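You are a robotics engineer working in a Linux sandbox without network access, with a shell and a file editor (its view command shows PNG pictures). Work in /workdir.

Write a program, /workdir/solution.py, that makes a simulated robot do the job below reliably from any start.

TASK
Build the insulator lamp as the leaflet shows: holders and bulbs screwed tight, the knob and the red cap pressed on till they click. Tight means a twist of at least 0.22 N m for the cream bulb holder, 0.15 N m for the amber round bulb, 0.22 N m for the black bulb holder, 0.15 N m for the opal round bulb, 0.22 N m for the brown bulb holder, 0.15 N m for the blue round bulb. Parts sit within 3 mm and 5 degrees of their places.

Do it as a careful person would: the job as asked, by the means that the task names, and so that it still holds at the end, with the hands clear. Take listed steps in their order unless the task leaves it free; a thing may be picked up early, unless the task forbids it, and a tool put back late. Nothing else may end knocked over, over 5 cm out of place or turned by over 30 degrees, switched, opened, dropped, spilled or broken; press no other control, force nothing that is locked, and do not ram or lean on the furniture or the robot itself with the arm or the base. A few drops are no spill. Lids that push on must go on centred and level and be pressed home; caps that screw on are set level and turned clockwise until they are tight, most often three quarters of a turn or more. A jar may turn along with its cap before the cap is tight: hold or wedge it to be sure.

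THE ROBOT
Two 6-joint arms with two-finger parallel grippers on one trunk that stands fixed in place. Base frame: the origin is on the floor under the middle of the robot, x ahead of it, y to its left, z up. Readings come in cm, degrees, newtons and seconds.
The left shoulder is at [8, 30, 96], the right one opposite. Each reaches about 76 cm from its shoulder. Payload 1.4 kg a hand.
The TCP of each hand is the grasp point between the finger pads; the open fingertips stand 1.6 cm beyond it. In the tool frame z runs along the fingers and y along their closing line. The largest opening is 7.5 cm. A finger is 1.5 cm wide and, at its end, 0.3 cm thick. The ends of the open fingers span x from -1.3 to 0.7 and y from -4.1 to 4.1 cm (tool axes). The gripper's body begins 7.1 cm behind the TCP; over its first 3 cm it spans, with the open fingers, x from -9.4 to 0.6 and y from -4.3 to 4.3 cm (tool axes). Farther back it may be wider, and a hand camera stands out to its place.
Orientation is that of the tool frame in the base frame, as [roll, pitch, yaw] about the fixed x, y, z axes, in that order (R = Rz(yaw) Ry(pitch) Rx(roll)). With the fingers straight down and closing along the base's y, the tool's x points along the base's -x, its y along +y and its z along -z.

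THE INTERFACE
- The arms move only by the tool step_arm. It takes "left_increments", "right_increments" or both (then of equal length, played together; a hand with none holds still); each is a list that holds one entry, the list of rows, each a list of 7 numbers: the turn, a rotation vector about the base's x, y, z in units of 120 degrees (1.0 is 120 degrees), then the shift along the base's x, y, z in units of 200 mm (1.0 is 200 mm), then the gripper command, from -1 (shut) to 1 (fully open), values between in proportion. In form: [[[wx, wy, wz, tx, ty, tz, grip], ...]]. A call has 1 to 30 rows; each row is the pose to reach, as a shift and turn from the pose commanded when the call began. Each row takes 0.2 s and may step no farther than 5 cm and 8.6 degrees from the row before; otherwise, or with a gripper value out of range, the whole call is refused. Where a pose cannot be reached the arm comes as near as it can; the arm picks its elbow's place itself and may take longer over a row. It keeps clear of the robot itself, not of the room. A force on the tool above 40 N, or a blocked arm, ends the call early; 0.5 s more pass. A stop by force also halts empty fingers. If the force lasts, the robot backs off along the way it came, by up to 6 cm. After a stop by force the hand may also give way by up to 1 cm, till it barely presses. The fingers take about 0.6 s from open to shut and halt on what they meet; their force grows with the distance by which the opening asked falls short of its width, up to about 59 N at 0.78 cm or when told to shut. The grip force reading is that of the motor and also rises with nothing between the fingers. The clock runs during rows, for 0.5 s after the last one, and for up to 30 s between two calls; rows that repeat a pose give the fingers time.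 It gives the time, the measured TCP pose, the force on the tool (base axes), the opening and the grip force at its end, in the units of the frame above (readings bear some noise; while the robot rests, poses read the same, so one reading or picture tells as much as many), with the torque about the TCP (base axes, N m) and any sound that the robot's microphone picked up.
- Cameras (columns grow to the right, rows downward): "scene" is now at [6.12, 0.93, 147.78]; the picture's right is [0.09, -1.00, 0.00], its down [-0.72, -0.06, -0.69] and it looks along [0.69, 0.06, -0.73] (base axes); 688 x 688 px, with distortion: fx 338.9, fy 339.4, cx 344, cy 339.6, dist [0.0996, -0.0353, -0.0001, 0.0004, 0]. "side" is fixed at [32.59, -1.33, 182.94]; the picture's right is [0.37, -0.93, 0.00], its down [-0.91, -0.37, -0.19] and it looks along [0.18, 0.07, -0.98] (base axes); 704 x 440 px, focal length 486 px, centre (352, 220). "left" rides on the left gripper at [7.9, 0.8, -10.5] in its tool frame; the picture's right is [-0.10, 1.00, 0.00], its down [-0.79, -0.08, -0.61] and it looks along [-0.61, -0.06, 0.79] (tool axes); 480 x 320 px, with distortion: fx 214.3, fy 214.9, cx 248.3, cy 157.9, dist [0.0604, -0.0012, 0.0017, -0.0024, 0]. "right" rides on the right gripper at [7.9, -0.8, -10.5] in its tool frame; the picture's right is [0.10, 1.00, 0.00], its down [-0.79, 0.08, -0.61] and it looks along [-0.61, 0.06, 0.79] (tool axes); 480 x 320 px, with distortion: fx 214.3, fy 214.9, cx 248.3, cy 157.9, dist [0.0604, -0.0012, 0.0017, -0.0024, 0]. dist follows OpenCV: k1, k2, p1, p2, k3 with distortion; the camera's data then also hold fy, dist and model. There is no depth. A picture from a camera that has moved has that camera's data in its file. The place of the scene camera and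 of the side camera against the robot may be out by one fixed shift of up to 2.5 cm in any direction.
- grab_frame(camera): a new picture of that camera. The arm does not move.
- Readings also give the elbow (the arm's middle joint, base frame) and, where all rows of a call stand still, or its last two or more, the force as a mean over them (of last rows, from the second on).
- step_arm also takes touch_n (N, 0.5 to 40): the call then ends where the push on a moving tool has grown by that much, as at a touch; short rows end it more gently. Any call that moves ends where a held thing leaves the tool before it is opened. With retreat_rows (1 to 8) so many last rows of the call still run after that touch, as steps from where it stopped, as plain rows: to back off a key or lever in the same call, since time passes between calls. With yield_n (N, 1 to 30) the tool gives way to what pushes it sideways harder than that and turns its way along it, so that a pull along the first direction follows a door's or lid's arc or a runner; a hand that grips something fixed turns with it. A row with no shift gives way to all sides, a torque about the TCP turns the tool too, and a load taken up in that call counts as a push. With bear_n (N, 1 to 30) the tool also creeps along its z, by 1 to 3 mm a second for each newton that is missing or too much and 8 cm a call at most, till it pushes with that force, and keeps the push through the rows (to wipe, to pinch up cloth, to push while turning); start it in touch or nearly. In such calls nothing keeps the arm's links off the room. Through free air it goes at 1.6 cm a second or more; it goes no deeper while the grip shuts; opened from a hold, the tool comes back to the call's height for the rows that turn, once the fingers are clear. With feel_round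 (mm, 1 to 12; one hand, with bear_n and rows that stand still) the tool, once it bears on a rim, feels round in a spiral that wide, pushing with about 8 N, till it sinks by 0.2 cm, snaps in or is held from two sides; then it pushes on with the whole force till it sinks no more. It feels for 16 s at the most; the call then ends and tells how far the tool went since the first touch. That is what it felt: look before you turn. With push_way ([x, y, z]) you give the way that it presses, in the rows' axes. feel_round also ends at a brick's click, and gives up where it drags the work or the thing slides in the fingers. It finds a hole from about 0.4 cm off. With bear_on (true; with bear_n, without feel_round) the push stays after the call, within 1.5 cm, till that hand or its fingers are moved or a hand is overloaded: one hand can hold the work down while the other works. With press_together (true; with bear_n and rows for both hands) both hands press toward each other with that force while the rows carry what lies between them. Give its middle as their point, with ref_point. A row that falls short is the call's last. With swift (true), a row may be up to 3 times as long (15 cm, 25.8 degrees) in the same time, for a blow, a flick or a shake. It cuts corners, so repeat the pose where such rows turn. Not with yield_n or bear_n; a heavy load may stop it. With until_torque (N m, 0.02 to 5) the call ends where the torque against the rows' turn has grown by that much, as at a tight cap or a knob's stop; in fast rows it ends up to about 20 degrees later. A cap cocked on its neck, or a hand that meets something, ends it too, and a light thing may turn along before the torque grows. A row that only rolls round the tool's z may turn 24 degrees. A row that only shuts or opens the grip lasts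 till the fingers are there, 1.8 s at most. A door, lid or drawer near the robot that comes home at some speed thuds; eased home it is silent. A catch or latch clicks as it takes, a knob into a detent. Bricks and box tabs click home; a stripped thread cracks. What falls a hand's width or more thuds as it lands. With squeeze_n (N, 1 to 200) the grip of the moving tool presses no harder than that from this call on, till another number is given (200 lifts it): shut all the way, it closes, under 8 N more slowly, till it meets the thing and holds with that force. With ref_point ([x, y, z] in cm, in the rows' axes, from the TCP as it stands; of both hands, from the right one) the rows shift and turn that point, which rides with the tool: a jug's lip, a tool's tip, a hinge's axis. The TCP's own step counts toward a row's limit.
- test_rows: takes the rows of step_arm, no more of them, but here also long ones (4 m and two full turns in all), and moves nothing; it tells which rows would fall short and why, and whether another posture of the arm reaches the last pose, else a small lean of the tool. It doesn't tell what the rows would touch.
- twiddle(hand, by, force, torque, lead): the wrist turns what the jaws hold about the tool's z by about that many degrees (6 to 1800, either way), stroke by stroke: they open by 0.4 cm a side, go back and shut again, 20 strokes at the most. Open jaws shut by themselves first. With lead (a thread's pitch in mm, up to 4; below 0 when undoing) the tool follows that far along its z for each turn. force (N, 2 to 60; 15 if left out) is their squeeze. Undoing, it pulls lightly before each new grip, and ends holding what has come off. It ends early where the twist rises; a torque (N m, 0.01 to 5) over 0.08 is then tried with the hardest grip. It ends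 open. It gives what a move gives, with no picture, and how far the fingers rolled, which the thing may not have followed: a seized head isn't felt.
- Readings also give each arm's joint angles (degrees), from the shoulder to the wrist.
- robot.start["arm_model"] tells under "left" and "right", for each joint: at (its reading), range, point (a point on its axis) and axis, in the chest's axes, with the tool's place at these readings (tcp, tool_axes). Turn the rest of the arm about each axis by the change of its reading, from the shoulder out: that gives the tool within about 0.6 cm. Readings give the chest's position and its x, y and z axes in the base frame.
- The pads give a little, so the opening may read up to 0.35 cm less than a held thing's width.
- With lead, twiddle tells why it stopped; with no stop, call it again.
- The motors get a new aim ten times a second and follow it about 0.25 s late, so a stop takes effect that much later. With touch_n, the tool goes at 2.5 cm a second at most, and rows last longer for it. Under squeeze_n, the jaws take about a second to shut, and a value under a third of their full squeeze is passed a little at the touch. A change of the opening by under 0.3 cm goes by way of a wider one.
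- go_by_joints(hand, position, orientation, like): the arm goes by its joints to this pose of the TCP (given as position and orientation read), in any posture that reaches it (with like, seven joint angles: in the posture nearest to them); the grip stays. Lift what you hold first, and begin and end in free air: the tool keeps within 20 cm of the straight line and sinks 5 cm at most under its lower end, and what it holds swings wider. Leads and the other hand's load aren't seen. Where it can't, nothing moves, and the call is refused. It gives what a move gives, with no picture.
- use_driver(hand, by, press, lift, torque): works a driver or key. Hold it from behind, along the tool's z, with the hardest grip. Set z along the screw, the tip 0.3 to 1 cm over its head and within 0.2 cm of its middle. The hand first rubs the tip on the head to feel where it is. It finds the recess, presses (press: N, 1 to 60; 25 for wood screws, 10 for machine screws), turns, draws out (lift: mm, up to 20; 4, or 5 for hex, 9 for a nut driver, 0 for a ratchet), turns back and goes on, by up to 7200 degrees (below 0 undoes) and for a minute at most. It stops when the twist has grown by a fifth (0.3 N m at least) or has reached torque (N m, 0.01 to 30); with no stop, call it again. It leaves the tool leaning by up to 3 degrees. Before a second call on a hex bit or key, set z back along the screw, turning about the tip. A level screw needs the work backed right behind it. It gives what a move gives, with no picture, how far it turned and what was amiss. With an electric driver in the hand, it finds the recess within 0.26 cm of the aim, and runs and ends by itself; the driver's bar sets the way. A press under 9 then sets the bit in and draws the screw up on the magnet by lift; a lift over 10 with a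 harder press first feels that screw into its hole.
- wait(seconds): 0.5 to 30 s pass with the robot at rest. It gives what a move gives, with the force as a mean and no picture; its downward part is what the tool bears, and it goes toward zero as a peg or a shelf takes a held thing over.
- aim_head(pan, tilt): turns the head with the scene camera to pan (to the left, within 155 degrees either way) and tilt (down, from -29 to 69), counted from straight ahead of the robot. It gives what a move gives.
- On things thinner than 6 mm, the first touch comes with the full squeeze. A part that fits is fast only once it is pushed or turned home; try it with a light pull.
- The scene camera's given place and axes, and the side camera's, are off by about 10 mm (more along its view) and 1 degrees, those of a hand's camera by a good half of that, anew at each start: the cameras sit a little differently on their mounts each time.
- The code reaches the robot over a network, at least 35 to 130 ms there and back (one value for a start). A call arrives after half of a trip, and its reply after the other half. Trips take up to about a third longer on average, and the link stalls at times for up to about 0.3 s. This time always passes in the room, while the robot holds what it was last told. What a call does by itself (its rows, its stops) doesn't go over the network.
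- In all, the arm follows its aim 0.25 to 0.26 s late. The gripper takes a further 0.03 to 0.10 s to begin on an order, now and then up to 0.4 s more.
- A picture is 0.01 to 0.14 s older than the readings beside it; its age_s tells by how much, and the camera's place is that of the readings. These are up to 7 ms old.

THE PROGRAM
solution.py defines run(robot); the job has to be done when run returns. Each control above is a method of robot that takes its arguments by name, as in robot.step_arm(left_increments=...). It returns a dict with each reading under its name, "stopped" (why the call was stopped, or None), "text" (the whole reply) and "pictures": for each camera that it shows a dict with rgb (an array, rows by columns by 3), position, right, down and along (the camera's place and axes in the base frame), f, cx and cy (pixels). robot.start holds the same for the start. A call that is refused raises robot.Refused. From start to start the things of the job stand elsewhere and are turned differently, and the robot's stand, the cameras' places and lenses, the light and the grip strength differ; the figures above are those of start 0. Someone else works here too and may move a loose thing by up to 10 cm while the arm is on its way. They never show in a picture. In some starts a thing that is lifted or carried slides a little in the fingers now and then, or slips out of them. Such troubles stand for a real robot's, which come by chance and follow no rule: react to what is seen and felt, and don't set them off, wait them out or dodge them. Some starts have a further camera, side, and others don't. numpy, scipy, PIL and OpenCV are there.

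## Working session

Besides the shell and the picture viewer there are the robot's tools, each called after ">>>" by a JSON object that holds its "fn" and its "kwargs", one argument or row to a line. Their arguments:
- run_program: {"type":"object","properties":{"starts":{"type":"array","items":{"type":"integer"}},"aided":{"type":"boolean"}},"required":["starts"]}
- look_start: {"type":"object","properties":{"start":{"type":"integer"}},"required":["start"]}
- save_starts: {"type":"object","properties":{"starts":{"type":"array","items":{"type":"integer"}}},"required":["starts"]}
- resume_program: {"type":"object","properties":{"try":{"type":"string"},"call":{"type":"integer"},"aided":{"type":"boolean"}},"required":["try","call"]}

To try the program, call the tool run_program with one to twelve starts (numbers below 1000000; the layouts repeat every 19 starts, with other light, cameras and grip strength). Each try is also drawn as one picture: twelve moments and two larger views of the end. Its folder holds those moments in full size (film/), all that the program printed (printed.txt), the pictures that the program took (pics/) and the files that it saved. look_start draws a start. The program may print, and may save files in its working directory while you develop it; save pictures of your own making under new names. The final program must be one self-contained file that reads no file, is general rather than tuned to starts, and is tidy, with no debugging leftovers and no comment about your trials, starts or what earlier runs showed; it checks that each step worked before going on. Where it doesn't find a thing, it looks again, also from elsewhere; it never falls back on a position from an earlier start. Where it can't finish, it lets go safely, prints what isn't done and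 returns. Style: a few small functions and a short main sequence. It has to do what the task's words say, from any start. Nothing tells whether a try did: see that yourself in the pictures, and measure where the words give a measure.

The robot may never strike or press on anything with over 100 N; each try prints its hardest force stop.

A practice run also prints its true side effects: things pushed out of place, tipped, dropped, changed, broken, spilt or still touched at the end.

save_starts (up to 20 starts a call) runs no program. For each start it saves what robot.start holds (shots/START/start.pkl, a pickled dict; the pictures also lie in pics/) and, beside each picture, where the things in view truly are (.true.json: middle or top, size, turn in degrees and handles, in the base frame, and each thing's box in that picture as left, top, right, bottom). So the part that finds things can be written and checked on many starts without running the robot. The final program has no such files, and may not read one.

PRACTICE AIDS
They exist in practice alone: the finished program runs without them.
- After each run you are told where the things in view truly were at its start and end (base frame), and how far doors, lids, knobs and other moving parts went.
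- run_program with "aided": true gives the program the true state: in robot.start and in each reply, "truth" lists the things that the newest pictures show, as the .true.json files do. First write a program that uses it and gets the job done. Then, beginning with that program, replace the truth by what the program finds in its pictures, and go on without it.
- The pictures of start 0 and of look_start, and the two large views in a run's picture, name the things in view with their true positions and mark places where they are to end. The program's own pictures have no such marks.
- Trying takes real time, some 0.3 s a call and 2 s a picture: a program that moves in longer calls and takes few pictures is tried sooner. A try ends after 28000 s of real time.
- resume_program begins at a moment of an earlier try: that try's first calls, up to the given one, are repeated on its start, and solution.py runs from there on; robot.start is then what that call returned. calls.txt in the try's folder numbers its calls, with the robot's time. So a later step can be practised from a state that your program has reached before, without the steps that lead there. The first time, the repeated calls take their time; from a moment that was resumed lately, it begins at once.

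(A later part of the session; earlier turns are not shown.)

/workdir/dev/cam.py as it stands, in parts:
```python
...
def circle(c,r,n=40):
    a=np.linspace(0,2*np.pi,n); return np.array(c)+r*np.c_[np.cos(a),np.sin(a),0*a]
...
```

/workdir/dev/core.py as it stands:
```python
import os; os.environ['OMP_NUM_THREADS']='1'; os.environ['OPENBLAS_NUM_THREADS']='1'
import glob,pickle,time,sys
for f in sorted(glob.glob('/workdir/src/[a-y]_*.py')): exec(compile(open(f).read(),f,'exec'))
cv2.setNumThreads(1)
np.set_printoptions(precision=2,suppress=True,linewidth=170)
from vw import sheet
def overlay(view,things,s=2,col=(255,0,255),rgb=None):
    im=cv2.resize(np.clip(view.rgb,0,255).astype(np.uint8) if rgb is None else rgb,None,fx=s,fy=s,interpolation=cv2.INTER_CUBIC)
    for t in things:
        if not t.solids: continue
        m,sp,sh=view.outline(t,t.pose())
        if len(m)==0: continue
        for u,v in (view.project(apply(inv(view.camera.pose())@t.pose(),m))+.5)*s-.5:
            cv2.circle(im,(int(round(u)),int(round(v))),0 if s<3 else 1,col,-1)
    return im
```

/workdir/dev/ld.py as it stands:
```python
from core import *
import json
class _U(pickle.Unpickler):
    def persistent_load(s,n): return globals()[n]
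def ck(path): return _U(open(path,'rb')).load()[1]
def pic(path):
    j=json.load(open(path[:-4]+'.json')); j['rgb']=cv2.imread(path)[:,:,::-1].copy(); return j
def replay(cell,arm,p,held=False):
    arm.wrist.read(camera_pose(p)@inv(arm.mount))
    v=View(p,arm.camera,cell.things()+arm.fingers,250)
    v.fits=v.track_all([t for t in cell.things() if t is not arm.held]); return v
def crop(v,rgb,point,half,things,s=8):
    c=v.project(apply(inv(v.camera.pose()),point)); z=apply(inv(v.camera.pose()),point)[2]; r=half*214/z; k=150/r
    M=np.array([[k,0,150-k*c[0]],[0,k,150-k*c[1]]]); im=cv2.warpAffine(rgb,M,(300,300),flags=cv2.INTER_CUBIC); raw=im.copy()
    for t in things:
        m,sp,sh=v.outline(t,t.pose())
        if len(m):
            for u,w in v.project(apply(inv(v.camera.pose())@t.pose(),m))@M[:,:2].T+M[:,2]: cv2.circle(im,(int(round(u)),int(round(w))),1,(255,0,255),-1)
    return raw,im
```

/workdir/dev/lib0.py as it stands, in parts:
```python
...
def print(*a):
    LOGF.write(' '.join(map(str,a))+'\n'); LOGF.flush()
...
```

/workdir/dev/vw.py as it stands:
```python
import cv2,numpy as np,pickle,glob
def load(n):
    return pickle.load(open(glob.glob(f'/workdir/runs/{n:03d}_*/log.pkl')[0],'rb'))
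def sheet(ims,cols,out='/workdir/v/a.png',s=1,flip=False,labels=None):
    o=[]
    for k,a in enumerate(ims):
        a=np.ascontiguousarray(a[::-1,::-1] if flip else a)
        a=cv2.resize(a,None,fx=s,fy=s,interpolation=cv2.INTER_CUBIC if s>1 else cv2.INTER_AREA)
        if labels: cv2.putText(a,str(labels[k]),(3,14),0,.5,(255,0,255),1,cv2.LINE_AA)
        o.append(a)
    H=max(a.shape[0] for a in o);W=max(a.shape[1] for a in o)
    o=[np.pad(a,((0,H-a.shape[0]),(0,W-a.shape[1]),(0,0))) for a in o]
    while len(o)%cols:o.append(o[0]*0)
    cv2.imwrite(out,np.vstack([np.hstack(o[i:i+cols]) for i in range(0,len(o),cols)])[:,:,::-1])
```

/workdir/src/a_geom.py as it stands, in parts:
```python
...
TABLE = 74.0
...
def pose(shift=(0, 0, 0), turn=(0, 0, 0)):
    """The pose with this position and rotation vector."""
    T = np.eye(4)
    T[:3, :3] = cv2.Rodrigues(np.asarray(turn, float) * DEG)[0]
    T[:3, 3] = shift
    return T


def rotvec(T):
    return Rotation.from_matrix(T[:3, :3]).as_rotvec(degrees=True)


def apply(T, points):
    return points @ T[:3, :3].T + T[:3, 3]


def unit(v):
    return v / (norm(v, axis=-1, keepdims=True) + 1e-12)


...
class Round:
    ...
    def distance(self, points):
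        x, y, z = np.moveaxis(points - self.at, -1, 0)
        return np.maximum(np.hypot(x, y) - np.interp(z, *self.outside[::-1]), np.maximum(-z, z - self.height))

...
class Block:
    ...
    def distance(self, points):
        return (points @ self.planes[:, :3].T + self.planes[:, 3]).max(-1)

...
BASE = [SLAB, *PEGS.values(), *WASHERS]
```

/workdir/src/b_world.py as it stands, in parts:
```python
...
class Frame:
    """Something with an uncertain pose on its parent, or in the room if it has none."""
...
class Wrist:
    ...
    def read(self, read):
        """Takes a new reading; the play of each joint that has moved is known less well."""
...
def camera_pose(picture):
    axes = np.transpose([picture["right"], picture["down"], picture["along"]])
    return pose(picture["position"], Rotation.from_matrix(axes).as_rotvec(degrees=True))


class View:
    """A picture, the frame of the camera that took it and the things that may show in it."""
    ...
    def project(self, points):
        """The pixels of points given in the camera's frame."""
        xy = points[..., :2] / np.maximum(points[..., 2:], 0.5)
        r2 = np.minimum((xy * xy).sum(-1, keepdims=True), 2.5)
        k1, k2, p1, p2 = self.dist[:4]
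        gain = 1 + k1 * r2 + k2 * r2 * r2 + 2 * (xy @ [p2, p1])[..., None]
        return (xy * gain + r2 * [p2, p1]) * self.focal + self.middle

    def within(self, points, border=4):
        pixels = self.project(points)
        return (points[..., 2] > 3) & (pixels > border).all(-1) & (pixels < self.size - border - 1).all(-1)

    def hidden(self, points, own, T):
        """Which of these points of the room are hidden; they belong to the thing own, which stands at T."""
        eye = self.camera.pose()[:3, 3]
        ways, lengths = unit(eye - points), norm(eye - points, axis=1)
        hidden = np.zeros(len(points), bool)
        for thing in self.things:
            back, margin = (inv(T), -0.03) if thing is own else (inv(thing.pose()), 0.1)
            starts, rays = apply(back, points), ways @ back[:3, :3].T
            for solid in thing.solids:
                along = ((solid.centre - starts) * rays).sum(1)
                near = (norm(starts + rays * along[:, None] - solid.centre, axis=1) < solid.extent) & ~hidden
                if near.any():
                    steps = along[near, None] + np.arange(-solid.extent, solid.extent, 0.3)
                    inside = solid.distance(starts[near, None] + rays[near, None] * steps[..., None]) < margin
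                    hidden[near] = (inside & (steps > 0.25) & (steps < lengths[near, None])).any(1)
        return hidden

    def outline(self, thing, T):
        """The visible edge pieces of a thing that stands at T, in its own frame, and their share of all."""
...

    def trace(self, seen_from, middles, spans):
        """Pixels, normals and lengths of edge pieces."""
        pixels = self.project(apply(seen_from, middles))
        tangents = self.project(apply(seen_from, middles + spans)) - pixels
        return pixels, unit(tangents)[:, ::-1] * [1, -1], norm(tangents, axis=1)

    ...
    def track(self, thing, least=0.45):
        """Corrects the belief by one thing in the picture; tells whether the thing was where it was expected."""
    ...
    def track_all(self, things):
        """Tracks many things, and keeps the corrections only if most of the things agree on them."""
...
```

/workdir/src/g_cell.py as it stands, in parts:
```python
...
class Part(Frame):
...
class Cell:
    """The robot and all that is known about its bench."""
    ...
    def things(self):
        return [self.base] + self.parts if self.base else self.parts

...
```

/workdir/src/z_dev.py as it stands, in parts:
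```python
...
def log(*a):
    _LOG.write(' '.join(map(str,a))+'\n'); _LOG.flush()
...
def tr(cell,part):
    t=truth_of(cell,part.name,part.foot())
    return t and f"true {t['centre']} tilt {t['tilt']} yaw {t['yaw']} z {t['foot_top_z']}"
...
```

```bash
cd /workdir; cd dev && cat > u10.py <<'EOF'
from ld import *
class R: pass
def load(st):
    S,L=pickle.load(open(f'../runs/010_start{st}/log.pkl','rb')); r=R(); r.start=S; return Cell(r),L
def calibrated(st):
    cell,L=load(st); B=cell.belief; tr={}
    for l in L:
        for t in l['truth']: tr[t['name'],tuple(t['centre'])]=t
    for t in tr.values():
        if 'base' in t['name']: cell.base=Frame(B,pose([*t['centre'][:2],TABLE],Z*(t['yaw']+90)),[.05,.05,0,0,0,.4],solids=BASE)
        else: cell.parts.append(Part(B,t['name'],pose([*t['centre'][:2],TABLE]),[.04,.04,0,0,0,0]))
    for l in L:
        if l['cam']=='scene':
            cam=Frame(B,camera_pose(l['pic']),[1.6,1.6,1.8,.8,.8,.8]); T0=cam.pose(); v=View(l['pic'],cam,cell.things()); v.fits=v.track_all(cell.things()); d=inv(T0)@cam.pose(); print(st,len(cell.parts),'scene',cam.pose()[:3,3]-T0[:3,3],rotvec(d),' '.join('%.2f'%f.quality for f in v.fits.values() if f))
        else:
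            arm=cell.arms[l['cam']=='right']; arm.wrist.read(camera_pose(l['pic'])@inv(arm.mount)); v=View(l['pic'],arm.camera,cell.things()+arm.fingers,250)
            for f in arm.fingers: v.track(f,.7)
            v.fits=v.track_all(cell.things())
        yield cell,l,v
if __name__=='__main__':
    out=[]
    for st in map(int,sys.argv[1:]):
        for cell,l,v in calibrated(st):
            back=inv(v.camera.pose()); g=np.array([(x,y,74) for x in range(36,76,2) for y in range(-36,38,2)],float); q=apply(back,g); ok=v.within(q)
            if ok.sum()<30: continue
            u,w=v.project(q[ok]).astype(int).T; ref=np.median(v.rgb[w,u],0)
            for t,f in v.fits.items():
                if f and t is not cell.base and f.share>.85:
                    m,sp,sh=v.outline(t,t.pose()); px=v.project(apply(back@t.pose(),m)); c=px.mean(0); mask=np.zeros(v.rgb.shape[:2],np.uint8)
                    cv2.fillConvexPoly(mask,cv2.convexHull(np.rint(c+(px-c)*.85).astype(np.int32)),1)
                    out.append((st,l['cam'],t.name,f.quality,ref,v.rgb[mask>0][::3]))
        print(cell.arms[0].wrist.errors[:6],cell.arms[1].wrist.errors[:6])
    pickle.dump(out,open(f'/tmp/col{sys.argv[1]}.pkl','wb'))
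EOF
python u10.py 19 20 21 22 23 > /tmp/o1 & python u10.py 24 25 26 27 28; wait; cat /tmp/o1
```

```text
24 15 scene [-0.31 -0.33 -0.19] [ 0.66 -0.41  0.64] 0.86 0.90 0.76 0.81 0.69 0.88 0.89 0.83 0.81 0.82 0.77 0.88 0.71 0.59 0.57 0.68
[-0.68 -0.31  0.01 -0.64 -2.66  1.05] [-0.51 -0.13 -0.23  3.18 -1.54  1.49]
25 15 scene [-1.57  0.1  -0.73] [0.42 0.11 0.39] 0.70 0.86 0.83 0.85 0.77 0.69 0.78 0.89 0.92 0.69 0.62 0.85 0.78 0.80 0.77 0.56
[-0.01 -0.6   0.08  2.19 -1.87  0.62] [ 0.47 -0.09  0.11 -1.9   1.57  1.16]
26 15 scene [-0.04  0.01 -0.84] [ 0.72 -0.06 -0.66] 0.78 0.83 0.88 0.79 0.77 0.82 0.87 0.63 0.68 0.67 0.81 0.73 0.57 0.71 0.89 0.86
[ 0.18 -0.03  0.12 -2.16 -0.5  -5.71] [ 0.12 -0.37 -0.47 -0.52  0.3  -3.38]
27 15 scene [ 1.44  0.71 -1.36] [-0.45 -0.95  0.26] 0.67 0.62 0.84 0.84 0.68 0.82 0.69 0.81 0.86 0.86 0.90 0.61 0.71 0.80 0.80 0.56
[-0.07 -0.2   0.22 -0.03 -1.77 -1.44] [-0.15  0.03  0.18 -0.42 -0.46 -3.13]
28 15 scene [-0.19  1.08 -2.05] [ 0.27  0.45 -0.15] 0.82 0.71 0.73 0.85 0.60 0.65 0.89 0.88 0.79 0.79 0.64 0.77 0.85 0.84 0.91 0.85
[ 0.17  0.3  -0.17 -0.38 -0.48  2.31] [ 0.01 -0.52 -0.35 -1.77  0.18  1.01]
19 15 scene [ 1.47 -1.06 -1.89] [-0.23 -0.83 -0.34] 0.68 0.80 0.85 0.84 0.67 0.67 0.73 0.87 0.84 0.80 0.59 0.88 0.87 0.65 0.76 0.77
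[ 0.16 -0.76  0.09  3.82  0.09  0.35] [-0.09 -0.15 -0.26 -0.21 -0.1   0.93]
20 15 scene [ 0.04  0.15 -1.32] [ 0.06  0.27 -0.81] 0.64 0.87 0.64 0.88 0.83 0.71 0.86 0.81 0.67 0.86 0.68 0.80 0.60 0.85 0.86 0.77
[ 0.14 -0.71 -0.03  0.42 -0.04 -0.46] [-0.14 -0.41  0.02  0.13 -0.19  0.66]
21 15 scene [ 0.81 -0.27  0.07] [ 0.47 -0.16  0.1 ] 0.84 0.60 0.86 0.84 0.68 0.62 0.82 0.78 0.68 0.83 0.79 0.65 0.64 0.87 0.83 0.57
[ 0.19 -0.27 -0.15 -2.35  0.21  2.26] [-0.25 -0.41 -0.3   0.97 -0.26  1.38]
22 15 scene [-1.04 -1.   -0.1 ] [-0.63 -0.19  0.25] 0.90 0.69 0.88 0.87 0.87 0.67 0.86 0.64 0.83 0.64 0.86 0.85 0.64 0.90 0.84 0.79
[-0.48 -0.3  -0.23  1.22 -2.45 -1.53] [-0.13 -0.1  -0.09 -1.37 -1.01  1.84]
23 15 scene [ 1.94  1.09 -2.11] [ 0.05 -0.01 -0.99] 0.92 0.90 0.69 0.65 0.87 0.88 0.63 0.81 0.83 0.77 0.76 0.85 0.67 0.66 0.78 0.86
[ 0.16 -0.13 -0.11 -2.99 -0.15  0.69] [-0.6  -0.53  0.3   0.48 -0.8   1.09]
```

```bash
cd /workdir/dev && cat > u11.py <<'EOF'
from core import *
D=[x for f in glob.glob('/tmp/col*.pkl') for x in pickle.load(open(f,'rb'))]
print(len(D))
def feat(px,ref):
    l=np.log((px+12)/(ref+12)); return np.stack([l[...,0]-l[...,1],l[...,2]-l[...,1],l.mean(-1)],-1)
im=np.full((700,1500,3),255,np.uint8)
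for n in sorted({d[2] for d in D}):
  for cam in ('scene','hand'):
    E=[d for d in D if d[2]==n and (d[1]=='scene')==(cam=='scene')]
    F=np.array([np.median(feat(d[5],d[4]),0) for d in E]); inner=np.median([np.median(abs(feat(d[5],d[4])-np.median(feat(d[5],d[4]),0)),0)*1.48 for d in E],0)
    print('%-18s %-5s %3d'%(n,cam,len(E)),np.median(F,0),F.std(0),'inner',inner,'q',np.percentile([d[3] for d in E],[0,5,20,50]))
    for d,f in zip(E,F):
        c=np.clip(np.median(d[5],0)/d[4]*[200,165,115],0,235).tolist()
        cv2.circle(im,(int(350+f[0]*300),int(400-f[1]*300)),3,c,-1 if cam=='hand' else 1); cv2.circle(im,(int(1300+f[2]*250),int(400-f[1]*300)),3,c,-1 if cam=='hand' else 1)
print(np.percentile([d[4] for d in D],[0,10,50,90,100],axis=0))
sheet([im],1)
EOF
python u11.py
```

```text
607
amber round bulb   scene   6 [ 0.25 -0.48 -0.26] [0.01 0.06 0.05] inner [0.05 0.19 0.11] q [0.81 0.82 0.83 0.85]
amber round bulb   hand   33 [ 0.27 -0.56 -0.2 ] [0.04 0.06 0.07] inner [0.05 0.22 0.14] q [0.48 0.67 0.74 0.79]
black bulb holder  scene  10 [-0.01  0.02 -1.18] [0.01 0.03 0.1 ] inner [0.05 0.11 0.42] q [0.6  0.62 0.64 0.67]
black bulb holder  hand   54 [-0.04  0.08 -1.1 ] [0.04 0.06 0.12] inner [0.07 0.11 0.28] q [0.52 0.55 0.61 0.68]
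blue round bulb    scene   6 [-0.46  0.53 -0.17] [0.03 0.02 0.06] inner [0.12 0.07 0.1 ] q [0.83 0.84 0.86 0.87]
blue round bulb    hand   32 [-0.51  0.54 -0.12] [0.04 0.04 0.12] inner [0.11 0.06 0.12] q [0.7  0.76 0.8  0.84]
brass cup          scene  30 [-0.1  -0.12  0.46] [0.07 0.16 0.22] inner [0.04 0.15 0.2 ] q [0.64 0.68 0.77 0.79]
brass cup          hand  127 [ 0.01 -0.32  0.1 ] [0.09 0.18 0.34] inner [0.04 0.11 0.24] q [0.58 0.69 0.76 0.81]
brown bulb holder  scene  10 [ 0.3  -0.14 -0.81] [0.03 0.03 0.11] inner [0.07 0.1  0.33] q [0.6  0.6  0.62 0.64]
brown bulb holder  hand   36 [ 0.27 -0.15 -0.69] [0.03 0.05 0.16] inner [0.06 0.08 0.24] q [0.5  0.54 0.62 0.73]
numpy/_core/fromnumeric.py:3860: RuntimeWarning: Mean of empty slice.
  return _methods._mean(a, axis=axis, dtype=dtype,
numpy/_core/_methods.py:144: RuntimeWarning: invalid value encountered in scalar divide
  ret = ret.dtype.type(ret / rcount)
numpy/_core/_methods.py:222: RuntimeWarning: Degrees of freedom <= 0 for slice
  ret = _var(a, axis=axis, dtype=dtype, out=out, ddof=ddof,
numpy/_core/_methods.py:180: RuntimeWarning: invalid value encountered in divide
  arrmean = um.true_divide(arrmean, div, out=arrmean,
numpy/_core/_methods.py:214: RuntimeWarning: invalid value encountered in scalar divide
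  ret = ret.dtype.type(ret / rcount)
Traceback (most recent call last):
  File "/workdir/dev/u11.py", line 11, in <module>
    print('%-18s %-5s %3d'%(n,cam,len(E)),np.median(F,0),F.std(0),'inner',inner,'q',np.percentile([d[3] for d in E],[0,5,20,50]))
                                                                                    ~~~~~~~~~~~~~^^^^^^^^^^^^^^^^^^^^^^^^^^^^^^^
IndexError: index -1 is out of bounds for axis 0 with size 0
```

View /workdir/v/a.png

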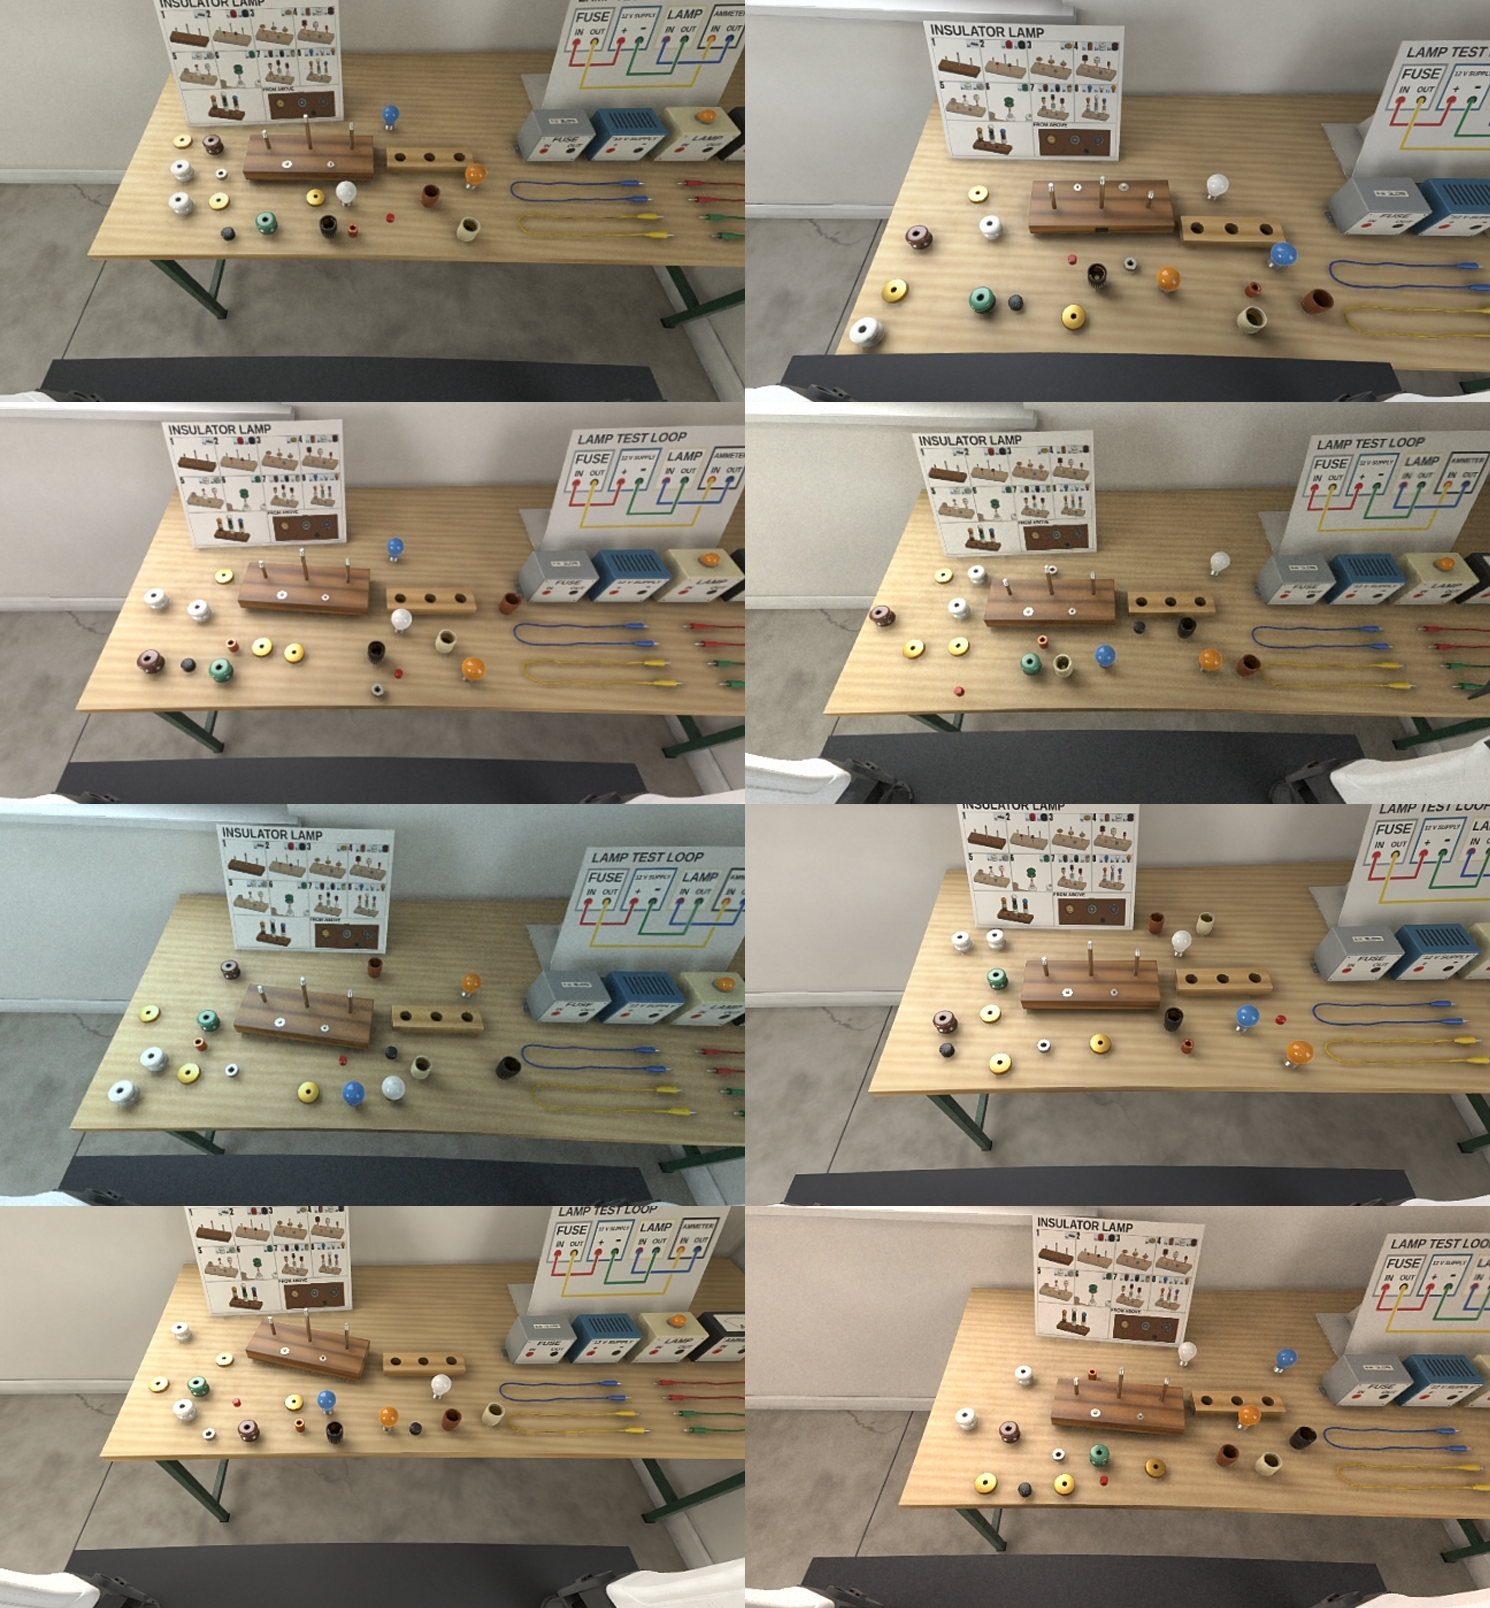

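```bash
cd /workdir && python - <<'EOF'
s=open('src/b_world.py').read()
i=s.index('    def hidden(self'); j=s.index('    def trace(self')
s=s[:i]+'''    def hidden(self, points, thing, T, margin):
        """Which of these points of the room a thing hides that stands at T."""
        starts = apply(inv(T), points)
        rays = apply(inv(T), self.camera.pose()[:3, 3]) - starts
        rays, lengths = unit(rays), norm(rays, axis=1)
        hidden = np.zeros(len(points), bool)
        for solid in thing.solids:
            along = ((solid.centre - starts) * rays).sum(1)
            near = (norm(starts + rays * along[:, None] - solid.centre, axis=1) < solid.extent) & ~hidden
            if near.any():
                steps = along[near, None] + np.arange(-solid.extent, solid.extent, 0.3)
                inside = solid.distance(starts[near, None] + rays[near, None] * steps[..., None]) < margin
                hidden[near] = (inside & (steps > 0.25) & (steps < lengths[near, None])).any(1)
        return hidden

    def edges(self, thing, T):
        """The edge pieces that a thing standing at T would show if nothing else were there, in its own frame."""
        eye = apply(inv(T), self.camera.pose()[:3, 3])
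        middles, spans = (np.vstack(each) for each in zip(*[solid.edges(eye) for solid in thing.solids]))
        shown = ~self.hidden(apply(T, middles), thing, T, -0.03)
        return middles[shown], spans[shown]

    def outline(self, thing, T):
        """Those of its edge pieces that do show, and their share."""
        middles, spans = self.edges(thing, T)
        shown = self.within(apply(inv(self.camera.pose()) @ T, middles))
        for other in self.things:
            if other is not thing and shown.any():
                shown[shown] = ~self.hidden(apply(T, middles[shown]), other, other.pose(), 0.1)
        return middles[shown], spans[shown], shown.mean()

'''+s[j:]
open('src/b_world.py','w').write(s)
EOF
cd dev; python u10.py 19 20 21 22 23 > /tmp/o1 & python u10.py 24 25 26 27 28 > /tmp/o2; wait; python u11.py
```

```text
807
amber round bulb   scene  10 [ 0.25 -0.5  -0.24] [0.01 0.05 0.04] inner [0.05 0.18 0.11] q [0.81 0.82 0.84 0.86]
amber round bulb   hand   39 [ 0.27 -0.57 -0.21] [0.04 0.06 0.07] inner [0.04 0.22 0.13] q [0.48 0.68 0.75 0.8 ]
black bulb holder  scene  10 [-0.01  0.02 -1.18] [0.01 0.03 0.1 ] inner [0.05 0.11 0.42] q [0.6  0.62 0.64 0.67]
black bulb holder  hand   54 [-0.04  0.08 -1.11] [0.04 0.06 0.12] inner [0.07 0.11 0.28] q [0.52 0.55 0.61 0.68]
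blue round bulb    scene  10 [-0.49  0.55 -0.16] [0.03 0.03 0.05] inner [0.11 0.06 0.11] q [0.79 0.81 0.84 0.87]
blue round bulb    hand   43 [-0.52  0.56 -0.11] [0.05 0.04 0.13] inner [0.1  0.05 0.11] q [0.7  0.77 0.81 0.84]
brass cup          scene  30 [-0.1  -0.12  0.46] [0.07 0.16 0.22] inner [0.04 0.15 0.2 ] q [0.64 0.68 0.77 0.79]
brass cup          hand  127 [ 0.01 -0.32  0.1 ] [0.09 0.18 0.34] inner [0.04 0.11 0.24] q [0.58 0.69 0.76 0.81]
brown bulb holder  scene  10 [ 0.3  -0.14 -0.81] [0.03 0.03 0.11] inner [0.07 0.1  0.33] q [0.6  0.6  0.62 0.64]
brown bulb holder  hand   36 [ 0.27 -0.15 -0.69] [0.03 0.05 0.17] inner [0.06 0.08 0.24] q [0.5  0.54 0.62 0.73]
brown insulator    scene  10 [ 0.03  0.18 -0.23] [0.02 0.02 0.09] inner [0.11 0.1  0.63] q [0.76 0.77 0.78 0.81]
brown insulator    hand   42 [ 0.06  0.14 -0.3 ] [0.05 0.06 0.22] inner [0.09 0.09 0.48] q [0.62 0.68 0.75 0.78]
copper sleeve      scene  10 [ 0.26 -0.11 -0.42] [0.08 0.05 0.19] inner [0.15 0.13 0.48] q [0.68 0.7  0.73 0.81]
copper sleeve      hand   55 [ 0.37 -0.21 -0.48] [0.07 0.08 0.18] inner [0.11 0.17 0.27] q [0.62 0.66 0.72 0.8 ]
cream bulb holder  scene  10 [-0.06  0.01 -0.08] [0.01 0.02 0.1 ] inner [0.03 0.07 0.36] q [0.62 0.63 0.67 0.69]
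cream bulb holder  hand   45 [-0.08  0.01  0.08] [0.04 0.05 0.2 ] inner [0.03 0.05 0.3 ] q [0.45 0.53 0.63 0.7 ]
green insulator    scene   9 [-0.35  0.11 -0.06] [0.03 0.03 0.1 ] inner [0.09 0.1  0.57] q [0.77 0.77 0.78 0.83]
green insulator    hand   41 [-0.43  0.06 -0.14] [0.11 0.04 0.21] inner [0.11 0.07 0.43] q [0.57 0.65 0.72 0.77]
opal round bulb    scene  10 [-0.13  0.22  0.35] [0.01 0.02 0.06] inner [0.02 0.02 0.11] q [0.84 0.84 0.85 0.89]
opal round bulb    hand   41 [-0.13  0.22  0.42] [0.03 0.04 0.11] inner [0.02 0.03 0.1 ] q [0.71 0.74 0.79 0.83]
steel collar       scene   9 [-0.11  0.21  0.42] [0.03 0.04 0.18] inner [0.02 0.04 0.2 ] q [0.84 0.84 0.84 0.88]
steel collar       hand   64 [-0.12  0.16  0.15] [0.04 0.06 0.25] inner [0.04 0.06 0.31] q [0.63 0.68 0.71 0.78]
white insulator    scene  20 [-0.14  0.23  0.48] [0.01 0.02 0.09] inner [0.02 0.05 0.21] q [0.56 0.56 0.57 0.64]
white insulator    hand   72 [-0.15  0.21  0.47] [0.06 0.06 0.26] inner [0.03 0.05 0.27] q [0.41 0.5  0.6  0.67]
[[ 94.51  80.34  57.4 ]
 [122.25  97.36  69.62]
 [144.62 121.03  88.81]
 [172.16 141.62 110.32]
 [202.66 178.83 133.88]]
```

```bash
cd /workdir && cat > dev/u12.py <<'EOF'
from u10 import *
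ims=[]
for st in (19,23,24,28):
    cell,l,v=next(calibrated(st))
    g=np.stack(np.meshgrid(np.arange(90,15,-.25),np.arange(62,-62,-.25),indexing='ij'),-1); P=np.dstack([g,np.full(g.shape[:2],77.)])
    im=cv2.remap(v.rgb,v.project(apply(inv(v.camera.pose()),P)).astype(np.float32),None,cv2.INTER_LINEAR)
    ref=np.median(im[120:220,130:370].reshape(-1,3),0); t=np.log((im+12)/(ref+12))
    ims+=[im.astype(np.uint8),np.clip(128+300*(t[...,2:]-t[...,1:2]).repeat(3,2),0,255).astype(np.uint8),np.clip(128+400*(t[...,:1]-t[...,1:2]).repeat(3,2),0,255).astype(np.uint8)]
sheet(ims,3)
EOF
cd dev; python u12.py >/dev/null
```

```text
(no output)
```

View /workdir/v/a.png

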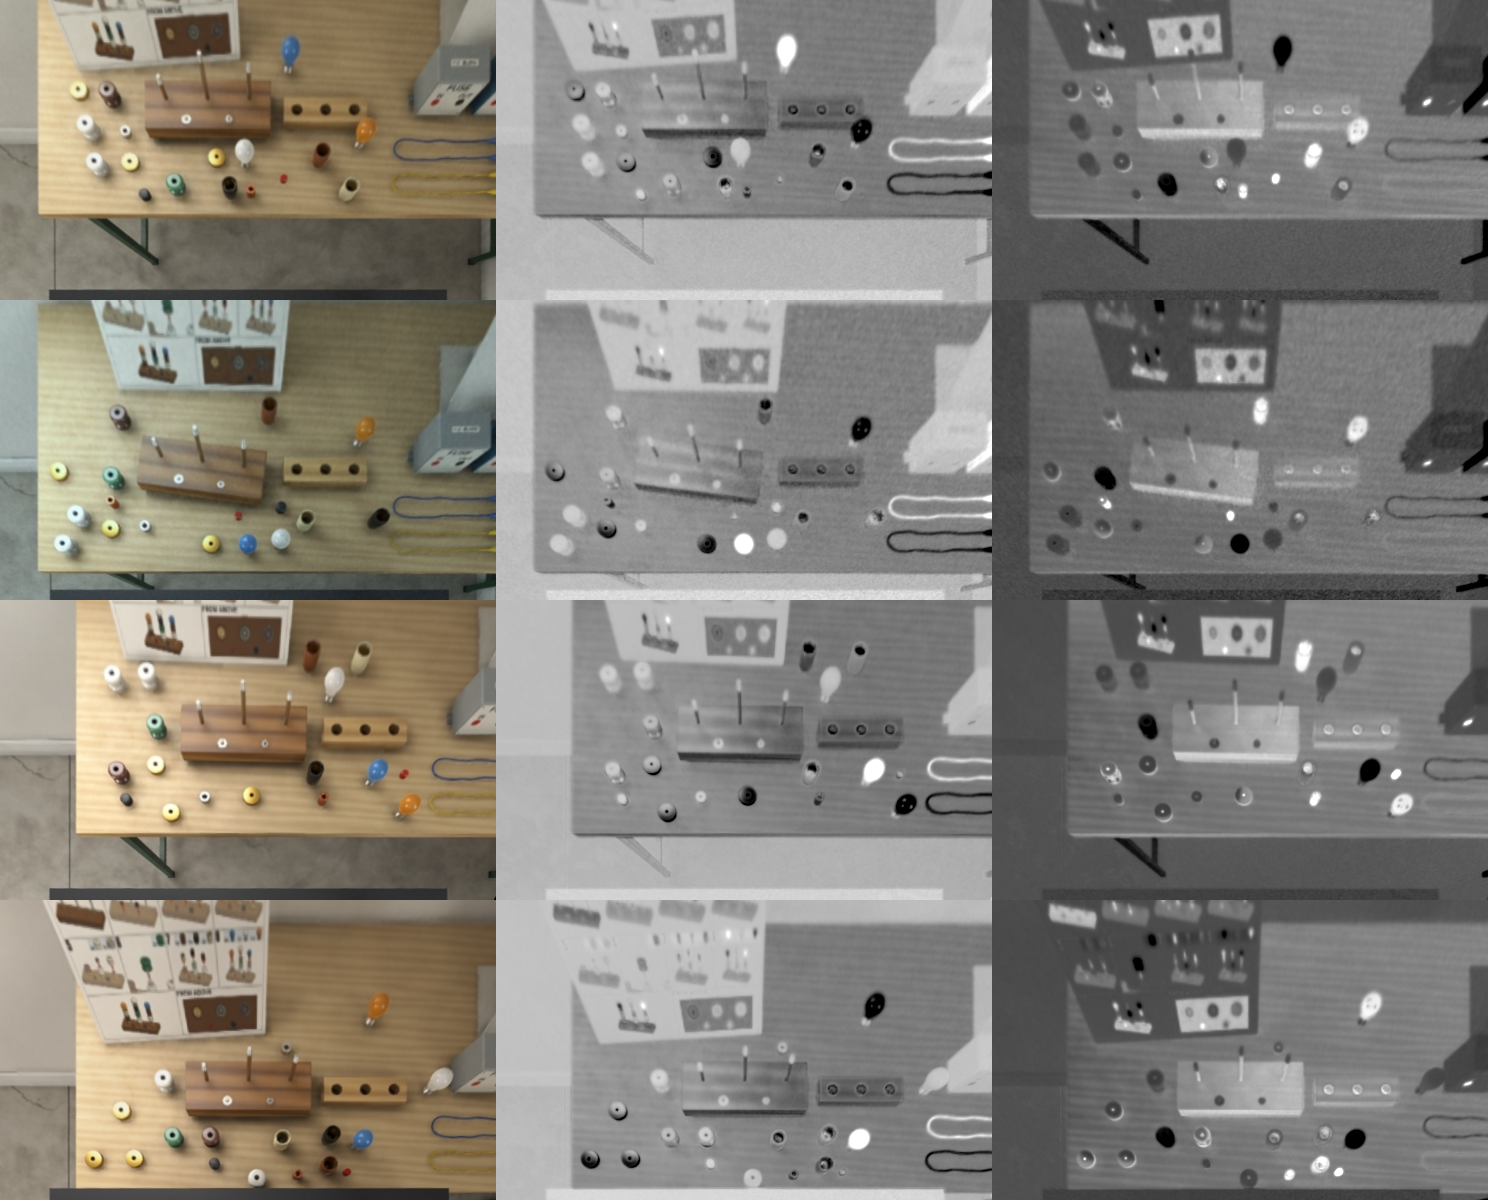

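```bash
cd /workdir && ls src dev | head -80 && grep -n "def \|^class " src/b_world.py
```

```text
dev:
C12left.pkl
C12right.pkl
C17left.pkl
C17right.pkl
C2left.pkl
C2right.pkl
D.pkl
D2.pkl
cam.py
core.py
e1.py
e2.py
e3.py
fake.py
fit0.py
kin.py
l.txt
ld.py
lib0.py
r.txt
t1.py
t2.py
t3.py
t4.py
t5.py
t6.py
t7.py
u1.py
u10.py
u11.py
u12.py
u2.py
u3.py
u4.py
u5.py
u6.py
u7.py
u8.py
u9.py
vw.py
x1.py
x2.py
x3.py
x4.py
x5.py
x6.py

src:
a_geom.py
b_world.py
d_arm.py
e_plan.py
g_cell.py
z_dev.py
5:class Belief:
8:    def __init__(self):
12:    def add(self, frame, sigma):
20:    def loosen(self, slots, sigma):
23:    def save(self):
26:    def restore(self, saved):
31:    def tie(self, slots, rows, sigma):
37:    def update(self, H, information, pull):
46:class Frame:
49:    def __init__(self, belief, origin, sigma, parent=None, solids=()):
53:    def pose(self):
56:    def jacobian(self):
61:    def against(self, other):
65:    def correct(self, step):
68:    def attach(self, parent, origin, keep, sigma):
75:class Wrist:
79:    def __init__(self, belief, side, read):
91:    def levers(self, joints):
97:    def read(self, read):
108:    def correct(self, step):
113:    def pose(self):
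116:    def jacobian(self):
123:    def joints_for(self, T):
134:def camera_pose(picture):
139:class View:
142:    def __init__(self, picture, camera, things, last_row=None):
156:    def project(self, points):
164:    def within(self, points, border=4):
168:    def hidden(self, points, thing, T, margin):
183:    def edges(self, thing, T):
190:    def outline(self, thing, T):
199:    def trace(self, seen_from, middles, spans):
205:    def motion(self, seen_from, points):
211:    def best_shift(self, pixels, normals, lengths, cov):
222:    def edge_offsets(self, pixels, normals, reach):
237:    def fit(self, thing, T, cov):
259:    def track(self, thing, least=0.45):
268:    def track_all(self, things):
```

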